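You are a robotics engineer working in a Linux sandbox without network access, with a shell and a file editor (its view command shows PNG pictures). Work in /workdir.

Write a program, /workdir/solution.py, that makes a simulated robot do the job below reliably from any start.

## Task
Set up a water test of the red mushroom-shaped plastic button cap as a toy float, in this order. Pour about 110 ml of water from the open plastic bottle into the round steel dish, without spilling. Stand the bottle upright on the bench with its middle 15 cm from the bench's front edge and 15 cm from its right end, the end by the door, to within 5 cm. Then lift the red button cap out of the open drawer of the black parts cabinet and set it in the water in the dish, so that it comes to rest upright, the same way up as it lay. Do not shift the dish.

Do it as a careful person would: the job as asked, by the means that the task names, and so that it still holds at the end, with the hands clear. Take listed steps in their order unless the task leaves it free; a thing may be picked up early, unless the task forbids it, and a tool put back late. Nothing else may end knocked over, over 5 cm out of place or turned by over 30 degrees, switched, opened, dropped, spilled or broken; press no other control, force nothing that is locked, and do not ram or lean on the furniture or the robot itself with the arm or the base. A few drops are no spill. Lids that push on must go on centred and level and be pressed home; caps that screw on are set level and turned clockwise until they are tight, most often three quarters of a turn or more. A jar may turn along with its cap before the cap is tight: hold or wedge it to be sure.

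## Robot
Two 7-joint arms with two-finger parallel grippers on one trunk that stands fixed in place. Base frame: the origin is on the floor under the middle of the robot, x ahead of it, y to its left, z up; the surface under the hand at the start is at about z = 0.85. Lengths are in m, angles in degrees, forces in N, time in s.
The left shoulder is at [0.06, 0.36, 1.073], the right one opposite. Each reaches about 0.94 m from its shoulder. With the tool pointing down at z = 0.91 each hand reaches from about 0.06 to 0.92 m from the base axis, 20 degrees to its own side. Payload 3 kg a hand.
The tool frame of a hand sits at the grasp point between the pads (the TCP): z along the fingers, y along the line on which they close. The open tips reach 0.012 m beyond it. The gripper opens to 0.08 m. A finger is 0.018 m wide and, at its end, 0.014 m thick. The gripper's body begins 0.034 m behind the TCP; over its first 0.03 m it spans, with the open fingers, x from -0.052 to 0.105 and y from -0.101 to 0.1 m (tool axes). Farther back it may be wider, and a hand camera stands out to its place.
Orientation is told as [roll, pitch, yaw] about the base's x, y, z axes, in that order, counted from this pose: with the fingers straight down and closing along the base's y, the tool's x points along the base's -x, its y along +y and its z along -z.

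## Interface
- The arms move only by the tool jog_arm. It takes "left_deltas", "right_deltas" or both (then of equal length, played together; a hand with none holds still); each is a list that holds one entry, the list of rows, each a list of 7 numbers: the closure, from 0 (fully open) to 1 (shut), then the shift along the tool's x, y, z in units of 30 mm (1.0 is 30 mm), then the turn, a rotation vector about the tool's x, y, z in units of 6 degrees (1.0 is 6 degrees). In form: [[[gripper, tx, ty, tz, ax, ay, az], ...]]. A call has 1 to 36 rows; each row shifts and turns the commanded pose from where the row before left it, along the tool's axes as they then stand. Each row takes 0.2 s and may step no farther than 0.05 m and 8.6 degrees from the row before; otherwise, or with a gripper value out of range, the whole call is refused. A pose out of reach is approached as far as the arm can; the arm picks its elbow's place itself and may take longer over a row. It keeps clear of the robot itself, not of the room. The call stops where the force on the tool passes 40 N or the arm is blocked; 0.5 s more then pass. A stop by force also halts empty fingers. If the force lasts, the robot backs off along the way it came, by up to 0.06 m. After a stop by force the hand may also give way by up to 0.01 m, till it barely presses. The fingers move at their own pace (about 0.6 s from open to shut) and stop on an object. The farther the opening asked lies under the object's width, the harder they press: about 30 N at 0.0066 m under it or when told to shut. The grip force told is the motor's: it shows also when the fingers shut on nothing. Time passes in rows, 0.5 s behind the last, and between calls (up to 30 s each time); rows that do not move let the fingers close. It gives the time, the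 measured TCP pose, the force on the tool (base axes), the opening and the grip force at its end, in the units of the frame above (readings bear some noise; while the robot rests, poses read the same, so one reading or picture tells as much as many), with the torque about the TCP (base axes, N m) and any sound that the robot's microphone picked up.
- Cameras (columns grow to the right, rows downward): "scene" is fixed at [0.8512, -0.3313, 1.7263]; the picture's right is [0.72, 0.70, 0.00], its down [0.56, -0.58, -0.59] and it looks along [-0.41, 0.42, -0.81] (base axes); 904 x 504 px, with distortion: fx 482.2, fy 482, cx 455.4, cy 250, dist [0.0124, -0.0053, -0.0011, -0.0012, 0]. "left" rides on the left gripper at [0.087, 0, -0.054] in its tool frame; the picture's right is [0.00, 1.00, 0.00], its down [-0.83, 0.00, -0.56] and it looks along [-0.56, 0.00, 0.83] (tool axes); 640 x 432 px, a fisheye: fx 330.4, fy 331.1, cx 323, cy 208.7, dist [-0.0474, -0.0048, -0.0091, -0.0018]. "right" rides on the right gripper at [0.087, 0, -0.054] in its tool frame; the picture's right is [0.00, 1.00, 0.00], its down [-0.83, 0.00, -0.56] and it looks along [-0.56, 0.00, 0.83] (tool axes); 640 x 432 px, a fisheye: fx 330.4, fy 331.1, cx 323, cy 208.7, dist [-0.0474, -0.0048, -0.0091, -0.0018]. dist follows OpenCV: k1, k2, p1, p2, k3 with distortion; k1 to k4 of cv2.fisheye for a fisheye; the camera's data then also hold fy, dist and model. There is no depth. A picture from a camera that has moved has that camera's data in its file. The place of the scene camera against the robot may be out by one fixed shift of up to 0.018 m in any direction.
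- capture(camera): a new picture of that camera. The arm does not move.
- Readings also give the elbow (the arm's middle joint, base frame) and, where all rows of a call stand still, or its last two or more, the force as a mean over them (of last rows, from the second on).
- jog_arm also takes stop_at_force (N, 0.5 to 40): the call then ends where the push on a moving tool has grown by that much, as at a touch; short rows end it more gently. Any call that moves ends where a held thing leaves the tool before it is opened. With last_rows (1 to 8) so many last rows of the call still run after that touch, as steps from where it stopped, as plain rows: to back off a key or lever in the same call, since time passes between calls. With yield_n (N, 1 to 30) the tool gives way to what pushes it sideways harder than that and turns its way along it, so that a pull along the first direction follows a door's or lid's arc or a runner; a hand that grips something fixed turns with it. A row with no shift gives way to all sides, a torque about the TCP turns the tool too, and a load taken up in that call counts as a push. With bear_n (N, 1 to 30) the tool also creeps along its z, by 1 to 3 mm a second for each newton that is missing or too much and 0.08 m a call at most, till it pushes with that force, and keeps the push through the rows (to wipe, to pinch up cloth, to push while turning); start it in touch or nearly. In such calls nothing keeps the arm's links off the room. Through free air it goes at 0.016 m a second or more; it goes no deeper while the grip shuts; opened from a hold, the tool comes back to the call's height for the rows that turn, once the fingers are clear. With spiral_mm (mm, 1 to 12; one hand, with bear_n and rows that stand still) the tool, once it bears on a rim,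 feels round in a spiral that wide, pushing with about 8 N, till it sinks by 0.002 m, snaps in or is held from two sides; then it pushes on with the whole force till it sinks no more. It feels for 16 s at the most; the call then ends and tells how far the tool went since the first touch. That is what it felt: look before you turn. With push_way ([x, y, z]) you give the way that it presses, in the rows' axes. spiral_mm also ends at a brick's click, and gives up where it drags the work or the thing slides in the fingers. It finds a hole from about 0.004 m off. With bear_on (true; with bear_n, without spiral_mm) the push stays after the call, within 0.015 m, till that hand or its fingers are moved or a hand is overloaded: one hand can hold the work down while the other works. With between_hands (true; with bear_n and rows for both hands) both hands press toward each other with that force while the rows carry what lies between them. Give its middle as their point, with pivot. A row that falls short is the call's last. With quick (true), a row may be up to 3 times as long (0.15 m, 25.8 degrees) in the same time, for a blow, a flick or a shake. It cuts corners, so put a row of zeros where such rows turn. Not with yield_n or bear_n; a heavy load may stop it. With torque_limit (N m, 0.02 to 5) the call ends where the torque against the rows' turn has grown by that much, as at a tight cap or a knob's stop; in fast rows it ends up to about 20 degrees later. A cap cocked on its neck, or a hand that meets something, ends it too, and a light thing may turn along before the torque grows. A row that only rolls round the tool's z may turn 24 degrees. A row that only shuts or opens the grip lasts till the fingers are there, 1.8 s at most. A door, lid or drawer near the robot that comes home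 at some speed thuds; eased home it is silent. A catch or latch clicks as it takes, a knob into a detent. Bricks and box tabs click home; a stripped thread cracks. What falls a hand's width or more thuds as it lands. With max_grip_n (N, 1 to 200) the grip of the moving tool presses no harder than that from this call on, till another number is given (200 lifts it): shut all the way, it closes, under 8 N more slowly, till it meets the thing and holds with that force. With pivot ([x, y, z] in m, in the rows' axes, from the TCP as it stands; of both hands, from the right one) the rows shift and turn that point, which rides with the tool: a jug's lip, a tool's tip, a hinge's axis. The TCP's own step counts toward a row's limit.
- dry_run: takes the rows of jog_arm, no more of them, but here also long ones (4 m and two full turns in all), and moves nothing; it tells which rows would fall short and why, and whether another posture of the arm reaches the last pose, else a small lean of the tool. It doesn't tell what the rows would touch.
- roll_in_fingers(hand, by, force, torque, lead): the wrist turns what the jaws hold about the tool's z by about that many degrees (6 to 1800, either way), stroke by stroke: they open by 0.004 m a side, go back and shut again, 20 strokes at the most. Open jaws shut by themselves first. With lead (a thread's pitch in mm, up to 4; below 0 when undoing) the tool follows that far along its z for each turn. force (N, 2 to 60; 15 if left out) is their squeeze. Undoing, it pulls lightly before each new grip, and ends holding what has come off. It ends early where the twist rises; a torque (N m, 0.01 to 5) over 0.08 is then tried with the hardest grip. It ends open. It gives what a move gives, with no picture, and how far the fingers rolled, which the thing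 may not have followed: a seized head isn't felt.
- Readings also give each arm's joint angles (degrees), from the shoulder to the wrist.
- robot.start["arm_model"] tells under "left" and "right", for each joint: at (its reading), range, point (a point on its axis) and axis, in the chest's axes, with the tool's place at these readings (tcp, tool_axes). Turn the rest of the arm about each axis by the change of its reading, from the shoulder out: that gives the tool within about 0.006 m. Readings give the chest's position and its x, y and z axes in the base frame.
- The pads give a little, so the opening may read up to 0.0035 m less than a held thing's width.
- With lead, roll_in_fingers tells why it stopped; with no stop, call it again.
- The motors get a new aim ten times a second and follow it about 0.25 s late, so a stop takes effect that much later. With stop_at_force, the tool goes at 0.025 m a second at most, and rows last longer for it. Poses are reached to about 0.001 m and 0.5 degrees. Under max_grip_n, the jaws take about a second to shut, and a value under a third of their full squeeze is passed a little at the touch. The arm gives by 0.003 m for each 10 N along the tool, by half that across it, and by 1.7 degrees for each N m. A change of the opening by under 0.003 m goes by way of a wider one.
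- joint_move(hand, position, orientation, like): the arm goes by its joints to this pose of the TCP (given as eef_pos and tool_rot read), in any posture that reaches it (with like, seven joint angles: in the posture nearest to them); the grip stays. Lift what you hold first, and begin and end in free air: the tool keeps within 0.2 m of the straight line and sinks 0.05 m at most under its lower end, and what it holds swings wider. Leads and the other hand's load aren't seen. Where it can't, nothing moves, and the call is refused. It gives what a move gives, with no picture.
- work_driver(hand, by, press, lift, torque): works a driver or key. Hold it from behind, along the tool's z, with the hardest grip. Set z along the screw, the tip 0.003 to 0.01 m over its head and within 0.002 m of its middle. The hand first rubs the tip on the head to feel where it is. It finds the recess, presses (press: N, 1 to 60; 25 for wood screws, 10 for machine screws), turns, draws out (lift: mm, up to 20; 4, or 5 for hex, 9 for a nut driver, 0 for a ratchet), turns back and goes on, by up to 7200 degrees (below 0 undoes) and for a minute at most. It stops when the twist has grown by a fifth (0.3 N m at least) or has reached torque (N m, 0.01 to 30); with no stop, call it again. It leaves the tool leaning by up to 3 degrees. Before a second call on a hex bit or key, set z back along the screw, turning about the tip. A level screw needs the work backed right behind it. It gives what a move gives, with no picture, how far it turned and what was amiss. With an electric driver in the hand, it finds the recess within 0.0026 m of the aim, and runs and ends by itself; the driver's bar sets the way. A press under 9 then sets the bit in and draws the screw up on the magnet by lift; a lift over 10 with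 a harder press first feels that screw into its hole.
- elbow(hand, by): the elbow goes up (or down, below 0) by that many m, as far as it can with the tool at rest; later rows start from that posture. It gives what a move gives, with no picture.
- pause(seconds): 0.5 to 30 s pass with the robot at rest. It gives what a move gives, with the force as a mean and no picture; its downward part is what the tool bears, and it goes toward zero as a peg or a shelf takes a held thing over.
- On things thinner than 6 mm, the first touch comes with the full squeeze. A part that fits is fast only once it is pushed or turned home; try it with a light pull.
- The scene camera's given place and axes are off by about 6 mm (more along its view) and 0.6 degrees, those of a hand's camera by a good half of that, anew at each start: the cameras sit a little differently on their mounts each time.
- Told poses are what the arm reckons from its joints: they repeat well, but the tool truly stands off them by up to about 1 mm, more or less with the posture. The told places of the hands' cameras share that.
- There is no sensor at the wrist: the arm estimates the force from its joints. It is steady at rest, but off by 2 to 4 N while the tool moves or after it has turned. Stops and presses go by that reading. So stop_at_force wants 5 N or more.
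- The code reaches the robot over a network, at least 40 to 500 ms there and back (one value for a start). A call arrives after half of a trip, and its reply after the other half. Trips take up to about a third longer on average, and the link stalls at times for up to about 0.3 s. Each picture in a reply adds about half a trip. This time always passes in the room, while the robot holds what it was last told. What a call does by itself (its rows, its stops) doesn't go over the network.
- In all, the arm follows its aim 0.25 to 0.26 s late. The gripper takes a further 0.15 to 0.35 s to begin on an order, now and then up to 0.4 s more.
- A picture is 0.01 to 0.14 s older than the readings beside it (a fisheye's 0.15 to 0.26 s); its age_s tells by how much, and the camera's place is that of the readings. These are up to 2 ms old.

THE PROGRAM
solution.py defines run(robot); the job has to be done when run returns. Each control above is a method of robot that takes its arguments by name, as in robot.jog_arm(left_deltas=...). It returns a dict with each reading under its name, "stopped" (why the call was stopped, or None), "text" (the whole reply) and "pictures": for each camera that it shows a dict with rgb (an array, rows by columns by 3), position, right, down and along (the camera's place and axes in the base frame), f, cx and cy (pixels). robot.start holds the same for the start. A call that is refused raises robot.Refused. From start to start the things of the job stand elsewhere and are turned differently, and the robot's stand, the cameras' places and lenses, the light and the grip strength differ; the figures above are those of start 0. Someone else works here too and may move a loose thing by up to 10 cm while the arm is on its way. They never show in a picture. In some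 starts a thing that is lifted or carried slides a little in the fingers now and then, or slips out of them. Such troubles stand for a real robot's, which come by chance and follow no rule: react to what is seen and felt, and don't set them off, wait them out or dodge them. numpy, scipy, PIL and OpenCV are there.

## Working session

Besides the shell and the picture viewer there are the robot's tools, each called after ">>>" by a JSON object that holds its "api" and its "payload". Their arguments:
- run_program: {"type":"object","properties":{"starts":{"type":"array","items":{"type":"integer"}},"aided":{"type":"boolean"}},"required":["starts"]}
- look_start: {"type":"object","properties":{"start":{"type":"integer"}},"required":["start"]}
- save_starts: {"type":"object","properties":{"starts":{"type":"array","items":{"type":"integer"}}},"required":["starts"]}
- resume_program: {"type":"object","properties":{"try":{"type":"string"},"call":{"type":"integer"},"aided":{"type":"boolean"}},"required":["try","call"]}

Start 0 reads:
clock: 0.0
left_eef_pos: [0.5576, 0.3459, 1.1927]
left_tool_rot: [0.0, 0.0, 0.0]
left_ft_force: [0.0, 0.0, 0.0]
left_wrist_torque: [0.0, 0.0, 0.0]
left_opening: 0.08
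left_finger_force: 0.0
left_joint angles: [3.7, -11.6, -1.9, 113.6, -0.4, 78.0, 1.9]
left_elbow: [0.0768, 0.3621, 1.399]
right_eef_pos: [0.6496, -0.1578, 1.1875]
right_tool_rot: [0.0, 0.0, 0.0]
right_ft_force: [0.0, 0.0, 0.0]
right_wrist_torque: [0.0, 0.0, 0.0]
right_opening: 0.08
right_finger_force: 0.1
right_joint angles: [14.8, 11.5, 4.7, 86.6, -0.9, 82.0, 19.5]
right_elbow: [0.197, -0.3171, 1.3658]
chest position: [-0.0002, -0.0, 1.073]
chest axes: [[1.0, -0.0002, 0.0], [0.0002, 1.0, 0.0], [0.0, 0.0, 1.0]]
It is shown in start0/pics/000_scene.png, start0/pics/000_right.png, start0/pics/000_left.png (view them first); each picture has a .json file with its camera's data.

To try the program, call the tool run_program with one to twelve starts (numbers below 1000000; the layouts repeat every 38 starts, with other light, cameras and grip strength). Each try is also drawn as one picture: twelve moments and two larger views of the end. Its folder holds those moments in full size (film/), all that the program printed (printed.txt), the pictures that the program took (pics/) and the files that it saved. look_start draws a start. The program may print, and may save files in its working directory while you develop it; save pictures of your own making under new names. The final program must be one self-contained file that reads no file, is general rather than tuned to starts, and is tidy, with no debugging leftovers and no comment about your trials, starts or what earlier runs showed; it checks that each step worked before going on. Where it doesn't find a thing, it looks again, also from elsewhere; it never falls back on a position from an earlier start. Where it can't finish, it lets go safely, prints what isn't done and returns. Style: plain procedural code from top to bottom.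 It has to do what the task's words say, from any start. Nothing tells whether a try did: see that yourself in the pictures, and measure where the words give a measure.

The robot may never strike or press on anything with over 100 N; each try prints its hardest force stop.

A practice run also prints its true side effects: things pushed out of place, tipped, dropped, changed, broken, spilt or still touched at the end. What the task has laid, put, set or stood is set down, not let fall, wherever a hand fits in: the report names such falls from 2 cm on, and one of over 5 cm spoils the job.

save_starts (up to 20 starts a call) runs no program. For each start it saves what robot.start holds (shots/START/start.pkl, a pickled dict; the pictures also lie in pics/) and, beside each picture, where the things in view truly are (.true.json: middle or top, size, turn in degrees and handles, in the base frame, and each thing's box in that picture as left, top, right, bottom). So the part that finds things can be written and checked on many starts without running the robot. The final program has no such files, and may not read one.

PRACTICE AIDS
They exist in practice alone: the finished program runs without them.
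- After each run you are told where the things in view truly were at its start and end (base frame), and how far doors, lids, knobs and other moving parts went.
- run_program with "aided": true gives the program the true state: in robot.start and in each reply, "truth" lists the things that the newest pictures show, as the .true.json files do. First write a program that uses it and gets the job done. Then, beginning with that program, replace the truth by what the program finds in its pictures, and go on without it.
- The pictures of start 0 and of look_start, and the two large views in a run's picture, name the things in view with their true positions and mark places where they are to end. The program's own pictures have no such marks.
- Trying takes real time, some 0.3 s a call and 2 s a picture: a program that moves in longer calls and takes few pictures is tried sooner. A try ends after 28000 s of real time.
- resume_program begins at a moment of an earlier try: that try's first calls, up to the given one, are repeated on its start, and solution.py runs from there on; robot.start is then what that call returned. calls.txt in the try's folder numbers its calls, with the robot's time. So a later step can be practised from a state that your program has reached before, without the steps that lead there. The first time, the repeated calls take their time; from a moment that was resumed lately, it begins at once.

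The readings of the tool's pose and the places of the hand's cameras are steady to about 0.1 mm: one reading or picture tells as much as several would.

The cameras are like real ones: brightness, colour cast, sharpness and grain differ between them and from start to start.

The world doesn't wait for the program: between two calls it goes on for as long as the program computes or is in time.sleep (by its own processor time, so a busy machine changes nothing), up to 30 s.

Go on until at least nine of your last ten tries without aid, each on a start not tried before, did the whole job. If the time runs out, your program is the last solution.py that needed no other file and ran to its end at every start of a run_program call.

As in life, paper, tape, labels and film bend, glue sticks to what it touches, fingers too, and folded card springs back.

```bash
cd /workdir; ls -laR . | head -50; cat start0/pics/*.json; nproc; free -g; python3 -c "import cv2, scipy, numpy; print(cv2.__version__, scipy.__version__, numpy.__version__)"; pip list 2>/dev/null
```

```text
.:
total 16
drwxr-xr-x  4 agent agent 4096 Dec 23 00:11 .
drwxr-xr-x 22 root  root  4096 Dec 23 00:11 ..
drwxr-xr-x  2 agent agent 4096 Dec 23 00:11 pics
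drwxr-xr-x  3 agent agent 4096 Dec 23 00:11 start0

./pics:
total 8
drwxr-xr-x 2 agent agent 4096 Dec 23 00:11 .
drwxr-xr-x 4 agent agent 4096 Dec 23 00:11 ..

./start0:
total 12
drwxr-xr-x 3 agent agent 4096 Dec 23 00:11 .
drwxr-xr-x 4 agent agent 4096 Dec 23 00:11 ..
drwxr-xr-x 2 agent agent 4096 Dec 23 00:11 pics

./start0/pics:
total 1408
drwxr-xr-x 2 agent agent   4096 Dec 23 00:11 .
drwxr-xr-x 3 agent agent   4096 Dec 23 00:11 ..
-rw-r--r-- 1 agent agent    272 Jan  1  1970 000_left.json
-rw-r--r-- 1 agent agent 355358 Jan  1  1970 000_left.png
-rw-r--r-- 1 agent agent    275 Jan  1  1970 000_right.json
-rw-r--r-- 1 agent agent 352311 Jan  1  1970 000_right.png
-rw-r--r-- 1 agent agent    278 Jan  1  1970 000_scene.json
-rw-r--r-- 1 agent agent 707253 Jan  1  1970 000_scene.png
{"position": [0.4708, 0.3456, 1.246], "right": [0.001, 1.0, 0.0005], "down": [0.8283, -0.001, 0.5603], "along": [0.5603, -0.0002, -0.8283], "f": 330.4, "cx": 323.0, "cy": 208.7, "fy": 331.1, "dist": [-0.0474, -0.0048, -0.0091, -0.0018], "model": "fisheye", "age_s": 0.192}{"position": [0.5629, -0.1588, 1.2408], "right": [0.0005, 1.0, 0.0007], "down": [0.8277, -0.0009, 0.5611], "along": [0.5611, 0.0003, -0.8277], "f": 330.4, "cx": 323.0, "cy": 208.7, "fy": 331.1, "dist": [-0.0474, -0.0048, -0.0091, -0.0018], "model": "fisheye", "age_s": 0.217}{"position": [0.8512, -0.3313, 1.7263], "right": [0.7182, 0.6958, 0.0], "down": [0.5624, -0.5805, -0.5889], "along": [-0.4098, 0.4229, -0.8082], "f": 482.2, "cx": 455.4, "cy": 250.0, "fy": 482.0, "dist": [0.0124, -0.0053, -0.0011, -0.0012, 0], "model": "radial", "age_s": 0.068}2
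               total        used        free      shared  buff/cache   available
Mem:               3           0           3           0           0           3
Swap:              0           0           0
4.12.0 1.16.1 2.3.5
```

View /workdir/start0/pics/000_scene.png

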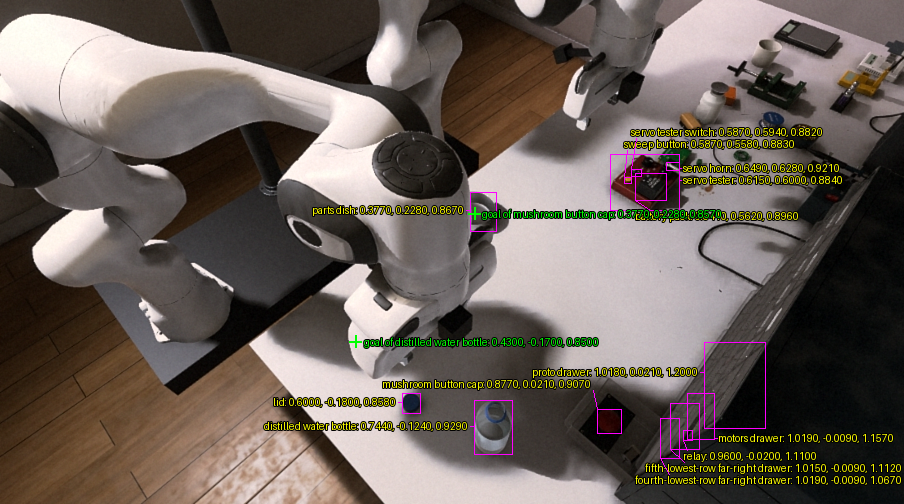

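View /workdir/start0/pics/000_right.png

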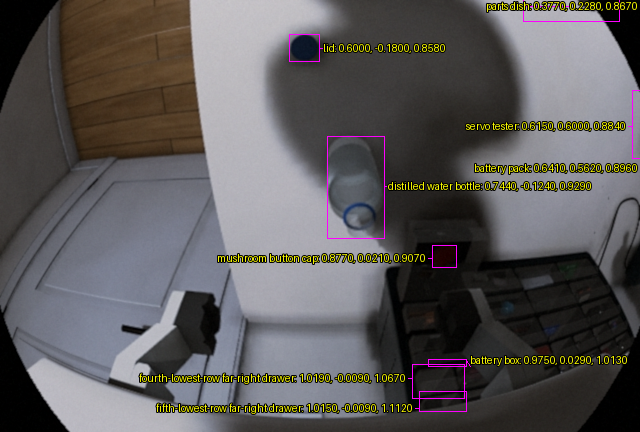

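View /workdir/start0/pics/000_left.png

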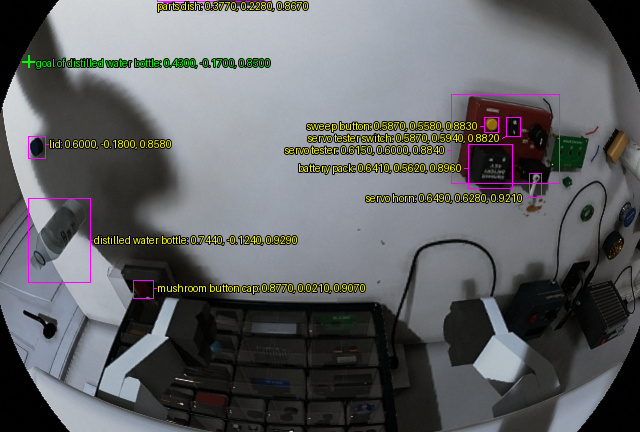

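>>> {"api": "save_starts", "payload": {"starts": [0,1,2,3,4,5,6,7,8,9,10,11,12,13,14,15,16,17,18,19]}}

```text
shots/0: start.pkl, pics/000_scene.true.json, pics/000_right.true.json, pics/000_left.true.json
shots/1: start.pkl, pics/000_scene.true.json, pics/000_right.true.json, pics/000_left.true.json
shots/2: start.pkl, pics/000_scene.true.json, pics/000_right.true.json, pics/000_left.true.json
shots/3: start.pkl, pics/000_scene.true.json, pics/000_right.true.json, pics/000_left.true.json
shots/4: start.pkl, pics/000_scene.true.json, pics/000_right.true.json, pics/000_left.true.json
shots/5: start.pkl, pics/000_scene.true.json, pics/000_right.true.json, pics/000_left.true.json
shots/6: start.pkl, pics/000_scene.true.json, pics/000_right.true.json, pics/000_left.true.json
shots/7: start.pkl, pics/000_scene.true.json, pics/000_right.true.json, pics/000_left.true.json
shots/8: start.pkl, pics/000_scene.true.json, pics/000_right.true.json, pics/000_left.true.json
shots/9: start.pkl, pics/000_scene.true.json, pics/000_right.true.json, pics/000_left.true.json
shots/10: start.pkl, pics/000_scene.true.json, pics/000_right.true.json, pics/000_left.true.json
shots/11: start.pkl, pics/000_scene.true.json, pics/000_right.true.json, pics/000_left.true.json
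shots/12: start.pkl, pics/000_scene.true.json, pics/000_right.true.json, pics/000_left.true.json
shots/13: start.pkl, pics/000_scene.true.json, pics/000_right.true.json, pics/000_left.true.json
shots/14: start.pkl, pics/000_scene.true.json, pics/000_right.true.json, pics/000_left.true.json
shots/15: start.pkl, pics/000_scene.true.json, pics/000_right.true.json, pics/000_left.true.json
shots/16: start.pkl, pics/000_scene.true.json, pics/000_right.true.json, pics/000_left.true.json
shots/17: start.pkl, pics/000_scene.true.json, pics/000_right.true.json, pics/000_left.true.json
shots/18: start.pkl, pics/000_scene.true.json, pics/000_right.true.json, pics/000_left.true.json
shots/19: start.pkl, pics/000_scene.true.json, pics/000_right.true.json, pics/000_left.true.json
```

```bash
cd /workdir; ls -R shots/0; cat shots/0/pics/000_scene.true.json; echo; python3 -c "
import pickle
s=pickle.load(open('shots/0/start.pkl','rb'))
for k,v in s.items():
    if k=='pictures':
        for c,p in v.items(): print(c,{a:(b if a!='rgb' else b.shape) for a,b in p.items()})
    else: print(k,':',v)
"
```

```text
shots/0:
pics
start.pkl

shots/0/pics:
000_left.json
000_left.png
000_left.true.json
000_right.json
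000_right.png
000_right.true.json
000_scene.json
000_scene.png
000_scene.true.json
{"time_s": 0.0, "things": [{"name": "distilled water bottle", "centre": [0.744, -0.124, 0.929], "size": [0.058, 0.058, 0.158], "yaw": 151.0, "tilt": 0, "foot_top_z": [0.85, 1.008], "box": [474, 400, 512, 454]}, {"name": "parts dish", "centre": [0.377, 0.228, 0.867], "size": [0.104, 0.101, 0.035], "yaw": 145.0, "tilt": 0, "foot_top_z": [0.85, 0.885], "box": [470, 192, 496, 231]}, {"name": "bench front strip", "top": [0.41, 0.65, 0.85], "size": [1.84, 0.22], "yaw": -90.0}, {"name": "mushroom button cap", "centre": [0.877, 0.021, 0.907], "size": [0.038, 0.038, 0.019], "yaw": -90.0, "tilt": 0, "foot_top_z": [0.898, 0.917], "box": [597, 409, 621, 433]}, {"name": "lid", "centre": [0.6, -0.18, 0.858], "size": [0.032, 0.032, 0.016], "yaw": -90.0, "tilt": 0, "foot_top_z": [0.85, 0.866], "box": [402, 393, 420, 413]}, {"name": "relay", "centre": [0.96, -0.02, 1.11], "size": [0.022, 0.018, 0.02], "yaw": -90.0, "tilt": 0, "foot_top_z": [1.1, 1.12], "box": [683, 430, 692, 440]}, {"name": "sweep button", "centre": [0.587, 0.558, 0.883], "handles": [[0.587, 0.558, 0.886]], "moves": "slides", "axis": [0.0, 0.0, -1.0], "now": -0.0, "shut_open": [0.0, 0.003], "box": [624, 177, 631, 183]}, {"name": "battery pack", "centre": [0.641, 0.562, 0.896], "size": [0.044, 0.048, 0.03], "yaw": -90.0, "tilt": 0, "foot_top_z": [0.881, 0.911], "box": [635, 173, 666, 200]}, {"name": "servo tester switch", "centre": [0.587, 0.594, 0.882], "handles": [[0.586, 0.594, 0.886]], "moves": "turns", "axis": [0.0, 1.0, 0.0], "pivot": [0.587, 0.594, 0.882], "now": -12.0, "shut_open": [-12.0, 12.0], "box": [631, 169, 641, 176]}, {"name": "motors drawer", "centre": [1.019, -0.009, 1.157], "handles": [[0.941, -0.009, 1.174]], "moves": "slides",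 "axis": [-1.0, 0.0, 0.0], "now": 0.0, "shut_open": [0.0, 0.118], "box": [687, 393, 714, 439]}, {"name": "fifth-lowest-row far-right drawer", "centre": [1.015, -0.009, 1.112], "handles": [[0.937, -0.009, 1.129]], "moves": "slides", "axis": [-1.0, 0.0, 0.0], "now": 0.004, "shut_open": [0.0, 0.118], "box": [670, 403, 699, 449]}, {"name": "servo horn", "centre": [0.649, 0.628, 0.921], "moves": "turns", "axis": [0.0, 0.0, -1.0], "pivot": [0.641, 0.628, 0.919], "now": -0.0, "shut_open": [-92.0, 92.0], "box": [666, 162, 679, 170]}, {"name": "proto drawer", "centre": [1.018, 0.021, 1.2], "handles": [[0.941, 0.021, 1.219]], "moves": "slides", "axis": [-1.0, 0.0, 0.0], "now": 0.0, "shut_open": [0.0, 0.118], "box": [704, 342, 765, 428]}, {"name": "battery box", "centre": [0.975, 0.029, 1.013], "size": [0.064, 0.042, 0.025], "yaw": -91.0, "tilt": 0, "foot_top_z": [1.001, 1.026]}, {"name": "fourth-lowest-row far-right drawer", "centre": [1.019, -0.009, 1.067], "handles": [[0.941, -0.009, 1.084]], "moves": "slides", "axis": [-1.0, 0.0, 0.0], "now": 0.0, "shut_open": [0.0, 0.118], "box": [660, 418, 679, 458]}, {"name": "servo tester", "centre": [0.615, 0.6, 0.884], "size": [0.136, 0.11, 0.069], "yaw": -90.0, "tilt": 0, "foot_top_z": [0.85, 0.919], "box": [610, 154, 679, 210]}]}
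stopped : None
text : clock: 0.0
left_eef_pos: [0.5576, 0.3459, 1.1927]
left_tool_rot: [0.0, 0.0, 0.0]
left_ft_force: [0.0, 0.0, 0.0]
left_wrist_torque: [0.0, 0.0, 0.0]
left_opening: 0.08
left_finger_force: 0.0
left_joint angles: [3.7, -11.6, -1.9, 113.6, -0.4, 78.0, 1.9]
left_elbow: [0.0768, 0.3621, 1.399]
right_eef_pos: [0.6496, -0.1578, 1.1875]
right_tool_rot: [0.0, 0.0, 0.0]
right_ft_force: [0.0, 0.0, 0.0]
right_wrist_torque: [0.0, 0.0, 0.0]
right_opening: 0.08
right_finger_force: 0.1
right_joint angles: [14.8, 11.5, 4.7, 86.6, -0.9, 82.0, 19.5]
right_elbow: [0.197, -0.3171, 1.3658]
chest position: [-0.0002, -0.0, 1.073]
chest axes: [[1.0, -0.0002, 0.0], [0.0002, 1.0, 0.0], [0.0, 0.0, 1.0]]
clock : 0.0
left_eef_pos : [0.5576, 0.3459, 1.1927]
left_tool_rot : [0.0, 0.0, 0.0]
left_ft_force : [0.0, 0.0, 0.0]
left_wrist_torque : [0.0, 0.0, 0.0]
left_opening : 0.08
left_finger_force : 0.0
left_joint angles : [3.7, -11.6, -1.9, 113.6, -0.4, 78.0, 1.9]
left_elbow : [0.0768, 0.3621, 1.399]
right_eef_pos : [0.6496, -0.1578, 1.1875]
right_tool_rot : [0.0, 0.0, 0.0]
right_ft_force : [0.0, 0.0, 0.0]
right_wrist_torque : [0.0, 0.0, 0.0]
right_opening : 0.08
right_finger_force : 0.1
right_joint angles : [14.8, 11.5, 4.7, 86.6, -0.9, 82.0, 19.5]
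right_elbow : [0.197, -0.3171, 1.3658]
chest position : [-0.0002, -0.0, 1.073]
chest axes : [[1.0, -0.0002, 0.0], [0.0002, 1.0, 0.0], [0.0, 0.0, 1.0]]
scene {'position': array([ 0.8512, -0.3313,  1.7263]), 'right': array([0.7182, 0.6958, 0.    ]), 'down': array([ 0.5624, -0.5805, -0.5889]), 'along': array([-0.4098,  0.4229, -0.8082]), 'f': 482.2, 'cx': 455.4, 'cy': 250.0, 'fy': 482.0, 'dist': array([ 0.0124, -0.0053, -0.0011, -0.0012,  0.    ]), 'model': 'radial', 'age_s': 0.068, 'rgb': (504, 904, 3)}
right {'position': array([ 0.5629, -0.1588,  1.2408]), 'right': array([5.e-04, 1.e+00, 7.e-04]), 'down': array([ 0.8277, -0.0009,  0.5611]), 'along': array([ 5.611e-01,  3.000e-04, -8.277e-01]), 'f': 330.4, 'cx': 323.0, 'cy': 208.7, 'fy': 331.1, 'dist': array([-0.0474, -0.0048, -0.0091, -0.0018]), 'model': 'fisheye', 'age_s': 0.217, 'rgb': (432, 640, 3)}
left {'position': array([0.4708, 0.3456, 1.246 ]), 'right': array([1.e-03, 1.e+00, 5.e-04]), 'down': array([ 0.8283, -0.001 ,  0.5603]), 'along': array([ 5.603e-01, -2.000e-04, -8.283e-01]), 'f': 330.4, 'cx': 323.0, 'cy': 208.7, 'fy': 331.1, 'dist': array([-0.0474, -0.0048, -0.0091, -0.0018]), 'model': 'fisheye', 'age_s': 0.192, 'rgb': (432, 640, 3)}
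arm_model : {'left': {'at': [3.66, -11.6, -1.87, 113.61, -0.39, 78.03, 1.88], 'range': [[-164.0, 164.0], [-99.0, 99.0], [-164.0, 164.0], [6.0, 174.0], [-164.0, 164.0], [-33.0, 179.0], [-209.0, 119.0]], 'point': [[0.06, 0.36, 0.0], [0.06, 0.36, 0.0], [-0.0034, 0.3641, 0.3095], [0.0774, 0.3616, 0.3261], [0.4699, 0.3491, 0.3268], [0.4699, 0.3491, 0.3268], [0.5578, 0.3462, 0.2198]], 'axis': [[0.0, 0.0, -1.0], [0.0638, 0.998, 0.0], [0.2007, -0.0128, -0.9796], [0.0317, 0.9995, -0.0066], [-0.9775, 0.0324, 0.2082], [0.0332, 0.9995, 0.0], [0.0008, -0.0001, 1.0]], 'slides': [False, False, False, False, False, False, False], 'tcp': [0.5577, 0.3462, 0.1198], 'tool_axes': [[-1.0, 0.0003, 0.0008], [0.0003, 1.0, 0.0001], [-0.0008, 0.0001, -1.0]]}, 'right': {'at': [14.83, 11.48, 4.65, 86.57, -0.92, 81.98, 19.53], 'range': [[-164.0, 164.0], [-99.0, 99.0], [-164.0, 164.0], [6.0, 174.0], [-164.0, 164.0], [-33.0, 179.0], [-209.0, 119.0]], 'point': [[0.06, -0.36, 0.0], [0.06, -0.36, 0.0], [0.1208, -0.3439, 0.3097], [0.197, -0.3168, 0.2933], [0.5666, -0.1871, 0.3215], [0.5666, -0.1871, 0.3215], [0.6496, -0.1577, 0.2145]], 'axis': [[0.0, 0.0, 1.0], [-0.256, 0.9667, 0.0], [0.1923, 0.0509, 0.98], [-0.332, 0.9431, 0.0161], [0.9333, 0.331, -0.1394], [-0.3342, 0.9425, 0.0002], [0.0001, 0.0002, -1.0]], 'slides': [False, False, False, False, False, False, False], 'tcp': [0.6496, -0.1577, 0.1145], 'tool_axes': [[-1.0, 0.0001, -0.0001], [0.0001, 1.0, 0.0002], [0.0001, 0.0002, -1.0]]}}
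```

```bash
cd /workdir; cat > tab.py <<'E'
import json,pickle,sys,glob,os
import numpy as np
for n in sorted(int(os.path.basename(d)) for d in glob.glob('shots/*')):
    s=pickle.load(open(f'shots/{n}/start.pkl','rb'))
    T={}
    for c in ['scene','left','right']:
        for t in json.load(open(f'shots/{n}/pics/000_{c}.true.json'))['things']: T[t['name']]=t
    print('==',n,'L',s['left_eef_pos'],s['left_tool_rot'],'R',s['right_eef_pos'],s['right_tool_rot'],'cam',s['pictures']['scene']['position'],s['pictures']['scene']['along'],s['chest position'])
    for k,t in T.items():
        if any(w in k for w in ['bottle','dish','strip','mushroom','lid']):
            print('   ',k,t.get('centre',t.get('top')),t.get('size'),t.get('yaw'),t.get('foot_top_z'))
        elif 'drawer' in k and t['now']>0.01: print('   ',k,t)
E
python3 tab.py
```

```text
== 0 L [0.5576, 0.3459, 1.1927] [0.0, 0.0, 0.0] R [0.6496, -0.1578, 1.1875] [0.0, 0.0, 0.0] cam [ 0.8512 -0.3313  1.7263] [-0.4098  0.4229 -0.8082] [-0.0002, -0.0, 1.073]
    distilled water bottle [0.744, -0.124, 0.929] [0.058, 0.058, 0.158] 151.0 [0.85, 1.008]
    parts dish [0.377, 0.228, 0.867] [0.104, 0.101, 0.035] 145.0 [0.85, 0.885]
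    bench front strip [0.41, 0.65, 0.85] [1.84, 0.22] -90.0 None
    mushroom button cap [0.877, 0.021, 0.907] [0.038, 0.038, 0.019] -90.0 [0.898, 0.917]
    lid [0.6, -0.18, 0.858] [0.032, 0.032, 0.016] -90.0 [0.85, 0.866]
== 1 L [0.6283, 0.2805, 1.1794] [0.0, 0.0, 0.0] R [0.6136, -0.1727, 1.2149] [0.1, 0.0, -0.1] cam [0.5278 1.1666 1.6563] [-0.0278 -0.8528 -0.5215] [0.0001, 0.0, 1.0728]
    distilled water bottle [0.353, -0.222, 0.929] [0.058, 0.058, 0.158] -68.0 [0.85, 1.008]
    parts dish [0.478, 0.315, 0.867] [0.104, 0.101, 0.035] 64.0 [0.85, 0.885]
    bench front strip [0.36, 0.6, 0.85] [1.84, 0.22] -90.0 None
    mushroom button cap [0.827, -0.029, 0.907] [0.038, 0.038, 0.019] -90.0 [0.898, 0.917]
== 2 L [0.4674, 0.292, 1.1477] [0.0, 0.0, 0.1] R [0.4901, -0.1592, 1.1894] [0.0, 0.0, 0.0] cam [0.0276 0.9041 1.7653] [ 0.4222 -0.6546 -0.6271] [-0.0, -0.0001, 1.073]
    distilled water bottle [0.452, -0.109, 0.929] [0.058, 0.058, 0.158] 75.0 [0.85, 1.008]
    parts dish [0.329, 0.126, 0.867] [0.104, 0.101, 0.035] 140.0 [0.85, 0.885]
    bench front strip [0.36, 0.75, 0.85] [1.84, 0.22] -90.0 None
    mushroom button cap [0.827, 0.121, 0.907] [0.038, 0.038, 0.019] -90.0 [0.898, 0.917]
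    lid [0.55, -0.08, 0.858] [0.032, 0.032, 0.016] -90.0 [0.85, 0.866]
== 3 L [0.6325, 0.1095, 1.2221] [0.0, 0.0, 0.0] R [0.554, -0.3556, 1.1481] [0.0, 0.0, 0.0] cam [ 0.928  -0.6851  1.4714] [-0.4634  0.743  -0.483 ] [-0.0001, -0.0003, 1.0732]
    distilled water bottle [0.662, -0.147, 0.929] [0.058, 0.058, 0.158] 29.0 [0.85, 1.008]
    parts dish [0.399, -0.052, 0.867] [0.104, 0.101, 0.035] -6.0 [0.85, 0.885]
    bench front strip [0.36, 0.65, 0.85] [1.84, 0.22] -90.0 None
    mushroom button cap [0.827, 0.021, 0.907] [0.038, 0.038, 0.019] -90.0 [0.898, 0.917]
    lid [0.55, -0.18, 0.858] [0.032, 0.032, 0.016] -90.0 [0.85, 0.866]
== 4 L [0.5186, 0.3253, 1.1184] [0.0, 0.0, 0.0] R [0.6569, -0.1394, 1.1626] [0.1, 0.0, -0.2] cam [0.81   0.7983 1.5982] [-0.3159 -0.7203 -0.6176] [-0.0, 0.0001, 1.073]
    distilled water bottle [0.709, -0.112, 0.929] [0.058, 0.058, 0.158] -102.0 [0.85, 1.008]
    parts dish [0.445, 0.373, 0.867] [0.104, 0.101, 0.035] 158.0 [0.85, 0.885]
    bench front strip [0.41, 0.65, 0.85] [1.84, 0.22] -90.0 None
    mushroom button cap [0.877, 0.021, 0.907] [0.038, 0.038, 0.019] -90.0 [0.898, 0.917]
    lid [0.6, -0.18, 0.858] [0.032, 0.032, 0.016] -90.0 [0.85, 0.866]
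== 5 L [0.4985, 0.1549, 1.1839] [0.0, 0.0, 0.0] R [0.4771, -0.2743, 1.2244] [0.1, 0.0, 0.0] cam [0.9749 0.2537 1.6854] [-0.482  -0.4293 -0.7638] [-0.0001, -0.0, 1.073]
    distilled water bottle [0.321, -0.159, 0.929] [0.058, 0.058, 0.158] 19.0 [0.85, 1.008]
    parts dish [0.415, 0.044, 0.867] [0.104, 0.101, 0.035] -138.0 [0.85, 0.885]
    bench front strip [0.41, 0.55, 0.85] [1.84, 0.22] -90.0 None
    mushroom button cap [0.877, -0.079, 0.907] [0.038, 0.038, 0.019] -90.0 [0.898, 0.917]
    lid [0.6, -0.28, 0.858] [0.032, 0.032, 0.016] -90.0 [0.85, 0.866]
== 6 L [0.5779, 0.1404, 1.173] [0.0, 0.1, 0.0] R [0.6039, -0.3408, 1.191] [0.0, 0.0, 0.0] cam [ 0.5124 -1.0809  1.7505] [-0.0146  0.8286 -0.5597] [0.0002, -0.0001, 1.0732]
    distilled water bottle [0.385, -0.176, 0.929] [0.058, 0.058, 0.158] 43.0 [0.85, 1.008]
    parts dish [0.356, -0.035, 0.867] [0.104, 0.101, 0.035] 50.0 [0.85, 0.885]
    bench front strip [0.41, 0.65, 0.85] [1.84, 0.22] -90.0 None
    mushroom button cap [0.877, 0.021, 0.907] [0.038, 0.038, 0.019] -90.0 [0.898, 0.917]
    lid [0.6, -0.18, 0.858] [0.032, 0.032, 0.016] -90.0 [0.85, 0.866]
    bottom-row far-right drawer {'name': 'bottom-row far-right drawer', 'centre': [0.903, 0.021, 0.889], 'handles': [[0.826, 0.021, 0.916]], 'moves': 'slides', 'axis': [-1.0, 0.0, 0.0], 'now': 0.115, 'shut_open': [0.0, 0.118], 'box': [482, 235, 565, 310]}
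== 7 L [0.5498, 0.2114, 1.2] [0.0, 0.0, 0.0] R [0.5888, -0.3011, 1.1833] [0.0, 0.0, 0.0] cam [ 0.9786 -0.5363  1.532 ] [-0.5118  0.5925 -0.6221] [0.0, -0.0, 1.0731]
    distilled water bottle [0.608, 0.094, 0.929] [0.058, 0.058, 0.158] -117.0 [0.85, 1.008]
    parts dish [0.39, -0.05, 0.867] [0.104, 0.101, 0.035] -36.0 [0.85, 0.885]
    bench front strip [0.41, 0.6, 0.85] [1.84, 0.22] -90.0 None
    mushroom button cap [0.877, -0.029, 0.907] [0.038, 0.038, 0.019] -90.0 [0.898, 0.917]
    lid [0.6, -0.23, 0.858] [0.032, 0.032, 0.016] -90.0 [0.85, 0.866]
== 8 L [0.5594, 0.0921, 1.187] [0.0, 0.0, 0.0] R [0.4749, -0.2658, 1.212] [0.0, 0.1, 0.0] cam [0.76   0.613  1.4868] [-0.3029 -0.7992 -0.5192] [0.0002, -0.0002, 1.0731]
    distilled water bottle [0.654, -0.352, 0.929] [0.058, 0.058, 0.158] -86.0 [0.85, 1.008]
    parts dish [0.395, 0.064, 0.867] [0.104, 0.101, 0.035] -137.0 [0.85, 0.885]
    bench front strip [0.41, 0.55, 0.85] [1.84, 0.22] -90.0 None
    mushroom button cap [0.877, -0.079, 0.907] [0.038, 0.038, 0.019] -90.0 [0.898, 0.917]
    lid [0.6, -0.28, 0.858] [0.032, 0.032, 0.016] -90.0 [0.85, 0.866]
== 9 L [0.512, 0.1165, 1.1792] [0.0, 0.1, 0.1] R [0.5788, -0.3903, 1.2188] [0.0, 0.1, 0.1] cam [0.8718 0.5179 1.4488] [-0.3991 -0.7717 -0.4952] [-0.0002, -0.0, 1.073]
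    distilled water bottle [0.745, -0.093, 0.929] [0.058, 0.058, 0.158] 86.0 [0.85, 1.008]
    parts dish [0.373, -0.075, 0.867] [0.104, 0.101, 0.035] 111.0 [0.85, 0.885]
    bench front strip [0.41, 0.55, 0.85] [1.84, 0.22] -90.0 None
    mushroom button cap [0.877, -0.079, 0.907] [0.038, 0.038, 0.019] -90.0 [0.898, 0.917]
    lid [0.6, -0.28, 0.858] [0.032, 0.032, 0.016] -90.0 [0.85, 0.866]
== 10 L [0.5589, 0.1561, 1.1899] [0.0, 0.0, 0.0] R [0.4979, -0.3915, 1.1621] [0.0, 0.0, 0.0] cam [ 0.9497 -0.395   1.6988] [-0.4597  0.3935 -0.7961] [-0.0002, -0.0002, 1.073]
    distilled water bottle [0.574, -0.052, 0.929] [0.058, 0.058, 0.158] 24.0 [0.85, 1.008]
    parts dish [0.418, -0.094, 0.867] [0.104, 0.101, 0.035] 96.0 [0.85, 0.885]
    bench front strip [0.41, 0.55, 0.85] [1.84, 0.22] -90.0 None
    mushroom button cap [0.877, -0.079, 0.907] [0.038, 0.038, 0.019] -90.0 [0.898, 0.917]
    lid [0.6, -0.28, 0.858] [0.032, 0.032, 0.016] -90.0 [0.85, 0.866]
== 11 L [0.6121, 0.2739, 1.1617] [0.0, 0.0, 0.0] R [0.6003, -0.2774, 1.1851] [0.0, 0.0, 0.0] cam [0.5318 1.1143 2.1876] [-0.0033 -0.675  -0.7378] [-0.0002, 0.0, 1.073]
    distilled water bottle [0.475, -0.158, 0.929] [0.058, 0.058, 0.158] -48.0 [0.85, 1.008]
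    parts dish [0.45, 0.212, 0.867] [0.104, 0.101, 0.035] -109.0 [0.85, 0.885]
    bench front strip [0.41, 0.65, 0.85] [1.84, 0.22] -90.0 None
    mushroom button cap [0.877, 0.021, 0.907] [0.038, 0.038, 0.019] -90.0 [0.898, 0.917]
    lid [0.6, -0.18, 0.858] [0.032, 0.032, 0.016] -90.0 [0.85, 0.866]
== 12 L [0.5879, 0.2338, 1.1762] [0.0, -0.1, -0.1] R [0.4348, -0.2766, 1.1691] [0.0, 0.0, 0.0] cam [ 0.8013 -0.4504  1.7367] [-0.2813  0.5523 -0.7848] [0.0001, 0.0001, 1.073]
    distilled water bottle [0.483, -0.086, 0.929] [0.058, 0.058, 0.158] 156.0 [0.85, 1.008]
    parts dish [0.34, 0.078, 0.867] [0.104, 0.101, 0.035] 37.0 [0.85, 0.885]
    bench front strip [0.41, 0.6, 0.85] [1.84, 0.22] -90.0 None
    mushroom button cap [0.877, -0.029, 0.907] [0.038, 0.038, 0.019] -90.0 [0.898, 0.917]
    lid [0.6, -0.23, 0.858] [0.032, 0.032, 0.016] -90.0 [0.85, 0.866]
== 13 L [0.5811, 0.3266, 1.2019] [0.0, 0.0, 0.0] R [0.5249, -0.1756, 1.2142] [0.0, 0.1, 0.0] cam [ 0.8377 -0.5864  2.0366] [-0.3012  0.497  -0.8138] [0.0, -0.0, 1.0732]
    distilled water bottle [0.335, -0.102, 0.929] [0.058, 0.058, 0.158] -150.0 [0.85, 1.008]
    parts dish [0.457, 0.232, 0.867] [0.104, 0.101, 0.035] -132.0 [0.85, 0.885]
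    bench front strip [0.41, 0.6, 0.85] [1.84, 0.22] -90.0 None
    mushroom button cap [0.877, -0.029, 0.907] [0.038, 0.038, 0.019] -90.0 [0.898, 0.917]
    lid [0.6, -0.23, 0.858] [0.032, 0.032, 0.016] -90.0 [0.85, 0.866]
== 14 L [0.6029, 0.1162, 1.1682] [-0.1, 0.1, 0.0] R [0.5531, -0.3908, 1.1923] [0.0, 0.0, 0.1] cam [0.5085 0.5656 1.603 ] [-0.0752 -0.7249 -0.6848] [0.0001, 0.0001, 1.0729]
    distilled water bottle [0.401, -0.232, 0.929] [0.058, 0.058, 0.158] 98.0 [0.85, 1.008]
    parts dish [0.318, 0.057, 0.867] [0.104, 0.101, 0.035] 137.0 [0.85, 0.885]
    mushroom button cap [0.827, 0.021, 0.907] [0.038, 0.038, 0.019] -90.0 [0.898, 0.917]
    short socket strip [0.938, 0.143, 1.005] [0.071, 0.005, 0.003] -104.0 [1.004, 1.007]
== 15 L [0.6023, 0.193, 1.2005] [0.0, 0.0, 0.0] R [0.4868, -0.2365, 1.199] [0.0, 0.0, -0.1] cam [0.6459 0.5892 1.5947] [-0.1879 -0.716  -0.6723] [0.0, -0.0001, 1.073]
    distilled water bottle [0.34, -0.154, 0.929] [0.058, 0.058, 0.158] -105.0 [0.85, 1.008]
    parts dish [0.453, 0.161, 0.867] [0.104, 0.101, 0.035] -179.0 [0.85, 0.885]
    bench front strip [0.36, 0.55, 0.85] [1.84, 0.22] -90.0 None
    mushroom button cap [0.827, -0.079, 0.907] [0.038, 0.038, 0.019] -90.0 [0.898, 0.917]
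    lid [0.55, -0.28, 0.858] [0.032, 0.032, 0.016] -90.0 [0.85, 0.866]
== 16 L [0.6195, 0.2965, 1.2085] [0.0, 0.0, 0.0] R [0.5857, -0.2328, 1.2073] [0.0, -0.1, 0.0] cam [0.568  1.1678 1.673 ] [-0.0593 -0.8458 -0.5303] [-0.0001, 0.0001, 1.0731]
    distilled water bottle [0.571, -0.073, 0.929] [0.058, 0.058, 0.158] -138.0 [0.85, 1.008]
    parts dish [0.472, 0.322, 0.867] [0.104, 0.101, 0.035] -65.0 [0.85, 0.885]
    bench front strip [0.36, 0.6, 0.85] [1.84, 0.22] -90.0 None
    mushroom button cap [0.827, -0.029, 0.907] [0.038, 0.038, 0.019] -90.0 [0.898, 0.917]
    lid [0.55, -0.23, 0.858] [0.032, 0.032, 0.016] -90.0 [0.85, 0.866]
== 17 L [0.5485, 0.216, 1.1764] [0.0, 0.0, 0.0] R [0.607, -0.2649, 1.1864] [0.0, 0.0, -0.1] cam [0.4608 0.7246 1.6208] [-0.0265 -0.7124 -0.7013] [0.0001, 0.0001, 1.0733]
    distilled water bottle [0.436, -0.312, 0.929] [0.058, 0.058, 0.158] 50.0 [0.85, 1.008]
    parts dish [0.355, 0.266, 0.867] [0.104, 0.101, 0.035] 26.0 [0.85, 0.885]
    bench front strip [0.41, 0.6, 0.85] [1.84, 0.22] -90.0 None
    mushroom button cap [0.877, -0.029, 0.907] [0.038, 0.038, 0.019] -90.0 [0.898, 0.917]
    lid [0.6, -0.23, 0.858] [0.032, 0.032, 0.016] -90.0 [0.85, 0.866]
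== 18 L [0.492, 0.1893, 1.2124] [-0.1, -0.1, -0.1] R [0.5362, -0.2661, 1.1363] [0.0, 0.0, 0.0] cam [0.3397 0.6623 1.4446] [ 0.1985 -0.8254 -0.5285] [0.0, -0.0001, 1.073]
    distilled water bottle [0.464, -0.178, 0.929] [0.058, 0.058, 0.158] -105.0 [0.85, 1.008]
    parts dish [0.456, 0.077, 0.867] [0.104, 0.101, 0.035] -143.0 [0.85, 0.885]
    bench front strip [0.41, 0.6, 0.85] [1.84, 0.22] -90.0 None
    mushroom button cap [0.877, -0.029, 0.907] [0.038, 0.038, 0.019] -90.0 [0.898, 0.917]
    lid [0.6, -0.23, 0.858] [0.032, 0.032, 0.016] -90.0 [0.85, 0.866]
== 19 L [0.6029, 0.3361, 1.1725] [0.0, 0.0, -0.1] R [0.4841, -0.2213, 1.1877] [0.0, 0.0, 0.0] cam [0.5344 0.7579 1.5604] [-0.1327 -0.7708 -0.6231] [-0.0, 0.0, 1.073]
    distilled water bottle [0.365, -0.288, 0.929] [0.058, 0.058, 0.158] 57.0 [0.85, 1.008]
    parts dish [0.352, 0.286, 0.867] [0.104, 0.101, 0.035] -180.0 [0.85, 0.885]
    bench front strip [0.36, 0.6, 0.85] [1.84, 0.22] -90.0 None
    mushroom button cap [0.827, -0.029, 0.907] [0.038, 0.038, 0.019] -90.0 [0.898, 0.917]
    lid [0.55, -0.23, 0.858] [0.032, 0.032, 0.016] -90.0 [0.85, 0.866]
```

```bash
cd /workdir; mkdir -p tmp; python3 -c "
from PIL import Image
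W=Image.new('RGB',(904*2,504*3))
for i in range(6):
    W.paste(Image.open(f'shots/{i+1}/pics/000_scene.png'),(904*(i%2),504*(i//2)))
W.save('tmp/m.png')
"
```

```text
(no output)
```

View /workdir/tmp/m.png

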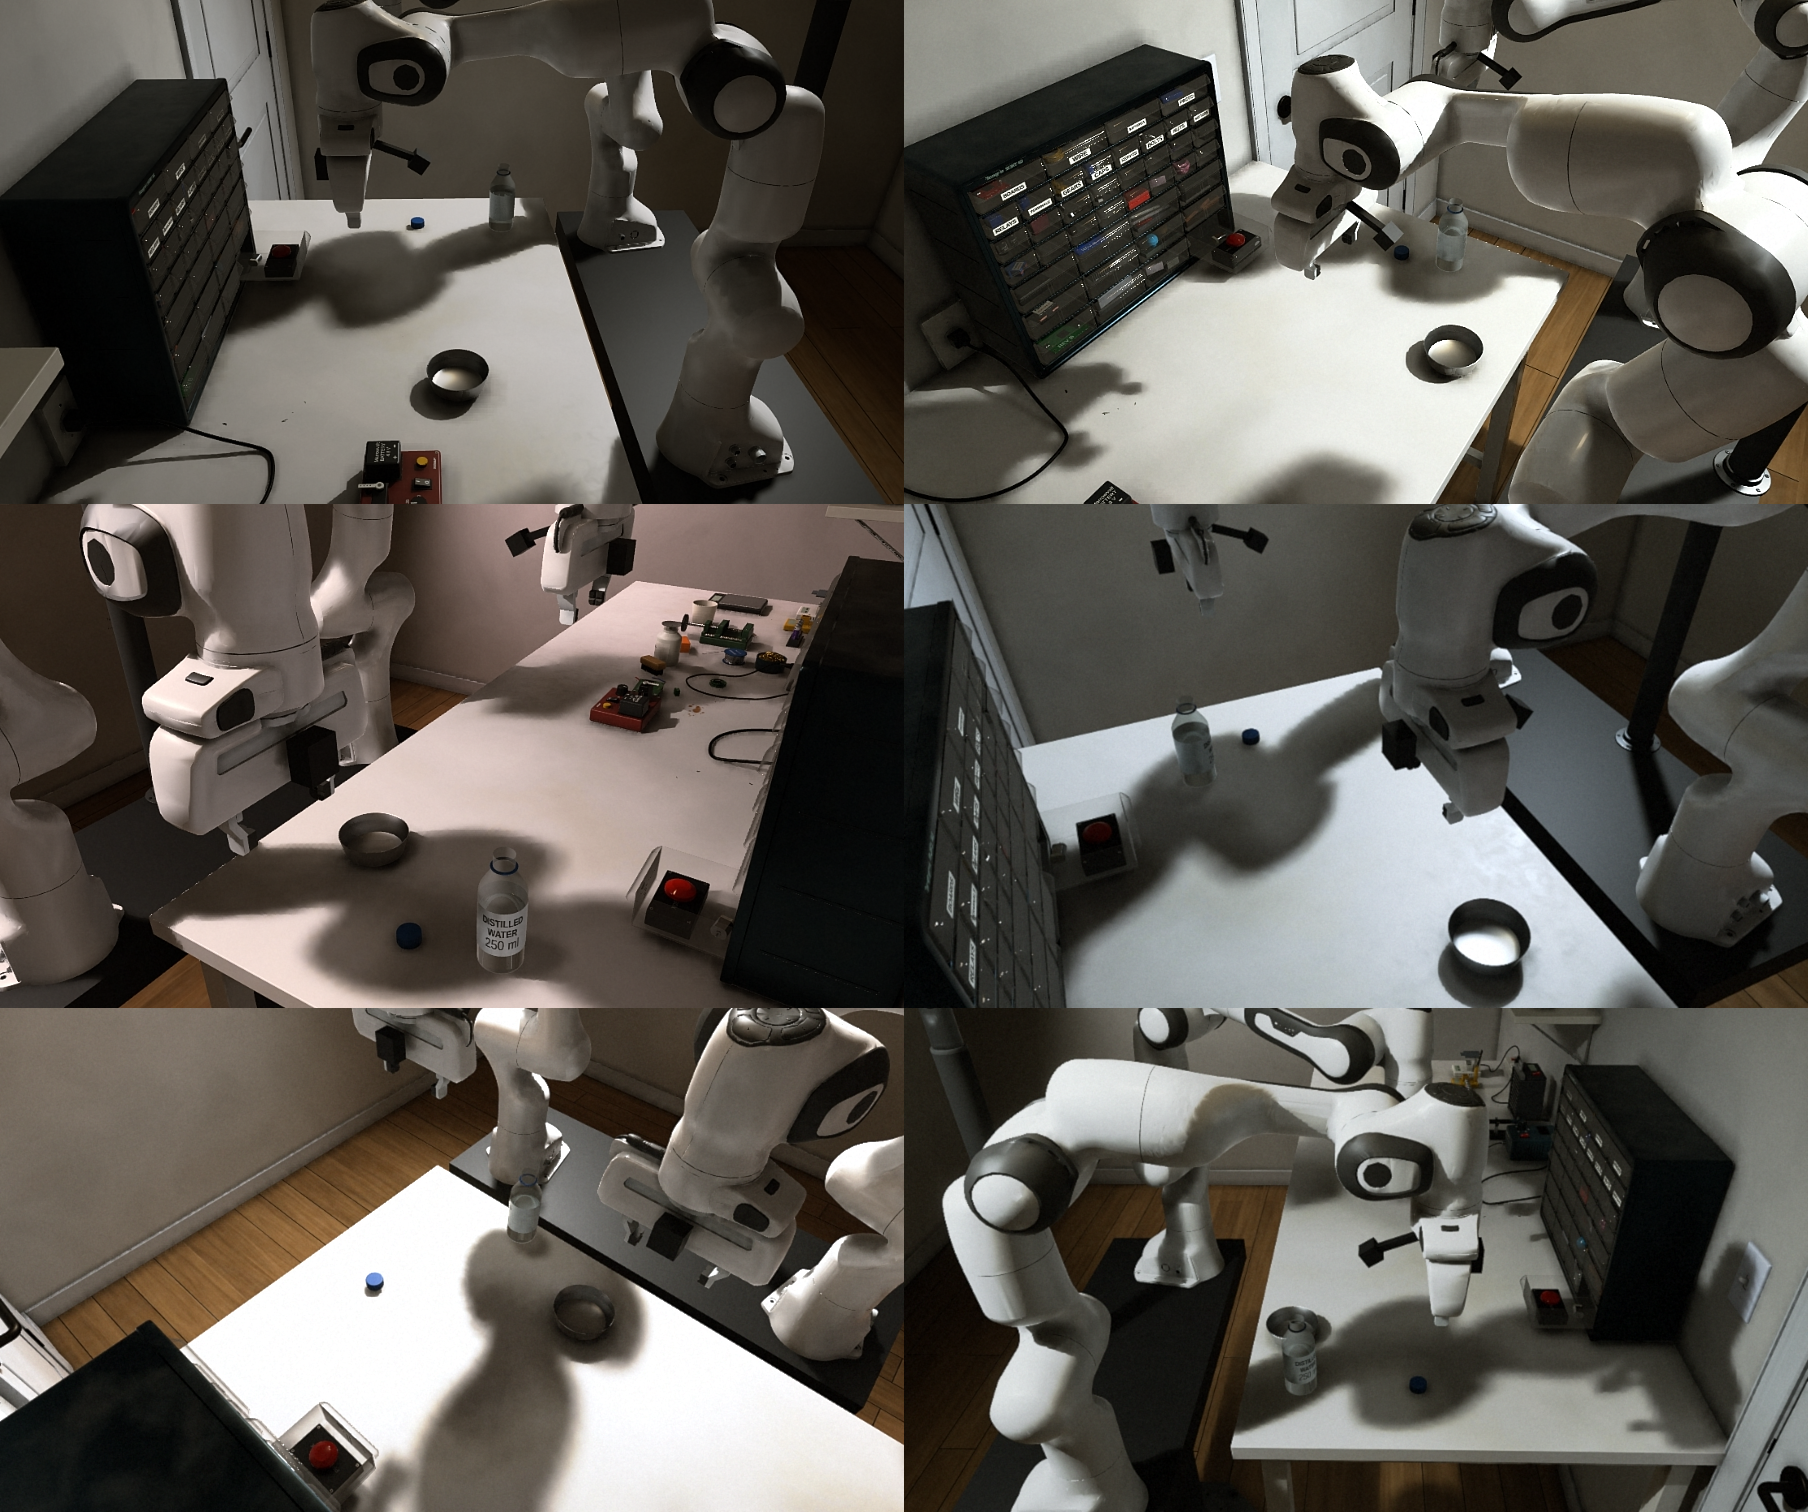

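```bash
cd /workdir; python3 -c "
from PIL import Image
W=Image.new('RGB',(640*3,432*3))
k=0
for i in [1,2,3,5,8,9,14,17,19]:
    W.paste(Image.open(f'shots/{i}/pics/000_right.png'),(640*(k%3),432*(k//3)));k+=1
W.save('tmp/m.png')
Image.open('shots/3/pics/000_scene.png').crop((300,280,780,504)).resize((1920,896),Image.LANCZOS).save('tmp/z.png')
"; python3 - <<'E'
import json,glob
T={}
for n in [0,4,6,11]:
  for f in glob.glob(f'/workdir/shots/{n}/pics/*.true.json'):
    for t in json.load(open(f))['things']: T[t['name']]=t
for k,t in T.items():
    t.pop('box',None); t.pop('name'); 
    c=t.get('centre',t.get('top'))
    if c[1]<0.7: print(k,c,t.get('size'),t.get('handles'),t.get('now'))
E
```

```text
distilled water bottle [0.475, -0.158, 0.929] [0.058, 0.058, 0.158] None None
parts dish [0.45, 0.212, 0.867] [0.104, 0.101, 0.035] None None
bench front strip [0.41, 0.65, 0.85] [1.84, 0.22] None None
mushroom button cap [0.877, 0.021, 0.907] [0.038, 0.038, 0.019] None None
lid [0.6, -0.18, 0.858] [0.032, 0.032, 0.016] None None
relay [0.96, -0.02, 1.11] [0.022, 0.018, 0.02] None None
sweep button [0.587, 0.558, 0.883] None [[0.587, 0.558, 0.886]] -0.0
battery pack [0.641, 0.562, 0.896] [0.044, 0.048, 0.03] None None
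servo tester switch [0.587, 0.594, 0.882] None [[0.586, 0.594, 0.886]] -12.0
motors drawer [1.019, -0.009, 1.157] None [[0.941, -0.009, 1.174]] 0.0
fifth-lowest-row far-right drawer [1.015, -0.009, 1.112] None [[0.937, -0.009, 1.129]] 0.004
servo horn [0.649, 0.628, 0.921] None None -0.0
proto drawer [1.018, 0.021, 1.2] None [[0.941, 0.021, 1.219]] 0.0
battery box [0.975, 0.029, 1.013] [0.064, 0.042, 0.025] None None
fourth-lowest-row far-right drawer [1.019, -0.009, 1.067] None [[0.941, -0.009, 1.084]] 0.0
servo tester [0.615, 0.6, 0.884] [0.136, 0.11, 0.069] None None
project box [0.877, 0.021, 0.886] [0.092, 0.056, 0.024] None None
servo angle dial [0.591, 0.638, 0.889] None [[0.591, 0.638, 0.891]] -0.0
batteries drawer [1.018, 0.14, 1.2] None [[0.941, 0.14, 1.219]] 0.0
servos drawer [1.019, 0.17, 1.157] None [[0.941, 0.17, 1.174]] 0.0
bolts drawer [1.019, 0.11, 1.157] None [[0.941, 0.11, 1.174]] 0.0
fifth-lowest-row fifth-from-left drawer [1.019, 0.17, 1.112] None [[0.941, 0.17, 1.129]] 0.0
fifth-lowest-row sixth-from-left drawer [1.019, 0.11, 1.112] None [[0.941, 0.11, 1.129]] 0.0
bottom-row far-right drawer [0.903, 0.021, 0.889] None [[0.826, 0.021, 0.916]] 0.115
caps drawer [1.019, 0.23, 1.157] None [[0.941, 0.23, 1.174]] 0.0
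nuts drawer [1.019, 0.051, 1.157] None [[0.941, 0.051, 1.174]] 0.0
gears drawer [1.019, 0.289, 1.157] None [[0.941, 0.289, 1.174]] 0.0
wire drawer [1.018, 0.259, 1.2] None [[0.941, 0.259, 1.219]] 0.0
fifth-lowest-row third-from-left drawer [1.019, 0.289, 1.112] None [[0.941, 0.289, 1.129]] 0.0
fifth-lowest-row fourth-from-left drawer [1.019, 0.23, 1.112] None [[0.941, 0.23, 1.129]] 0.0
terminals drawer [1.019, 0.349, 1.157] None [[0.941, 0.349, 1.174]] 0.0
fifth-lowest-row second-from-left drawer [1.019, 0.349, 1.112] None [[0.941, 0.349, 1.129]] 0.0
fourth-lowest-row third-from-left drawer [1.019, 0.289, 1.067] None [[0.941, 0.289, 1.084]] 0.0
```

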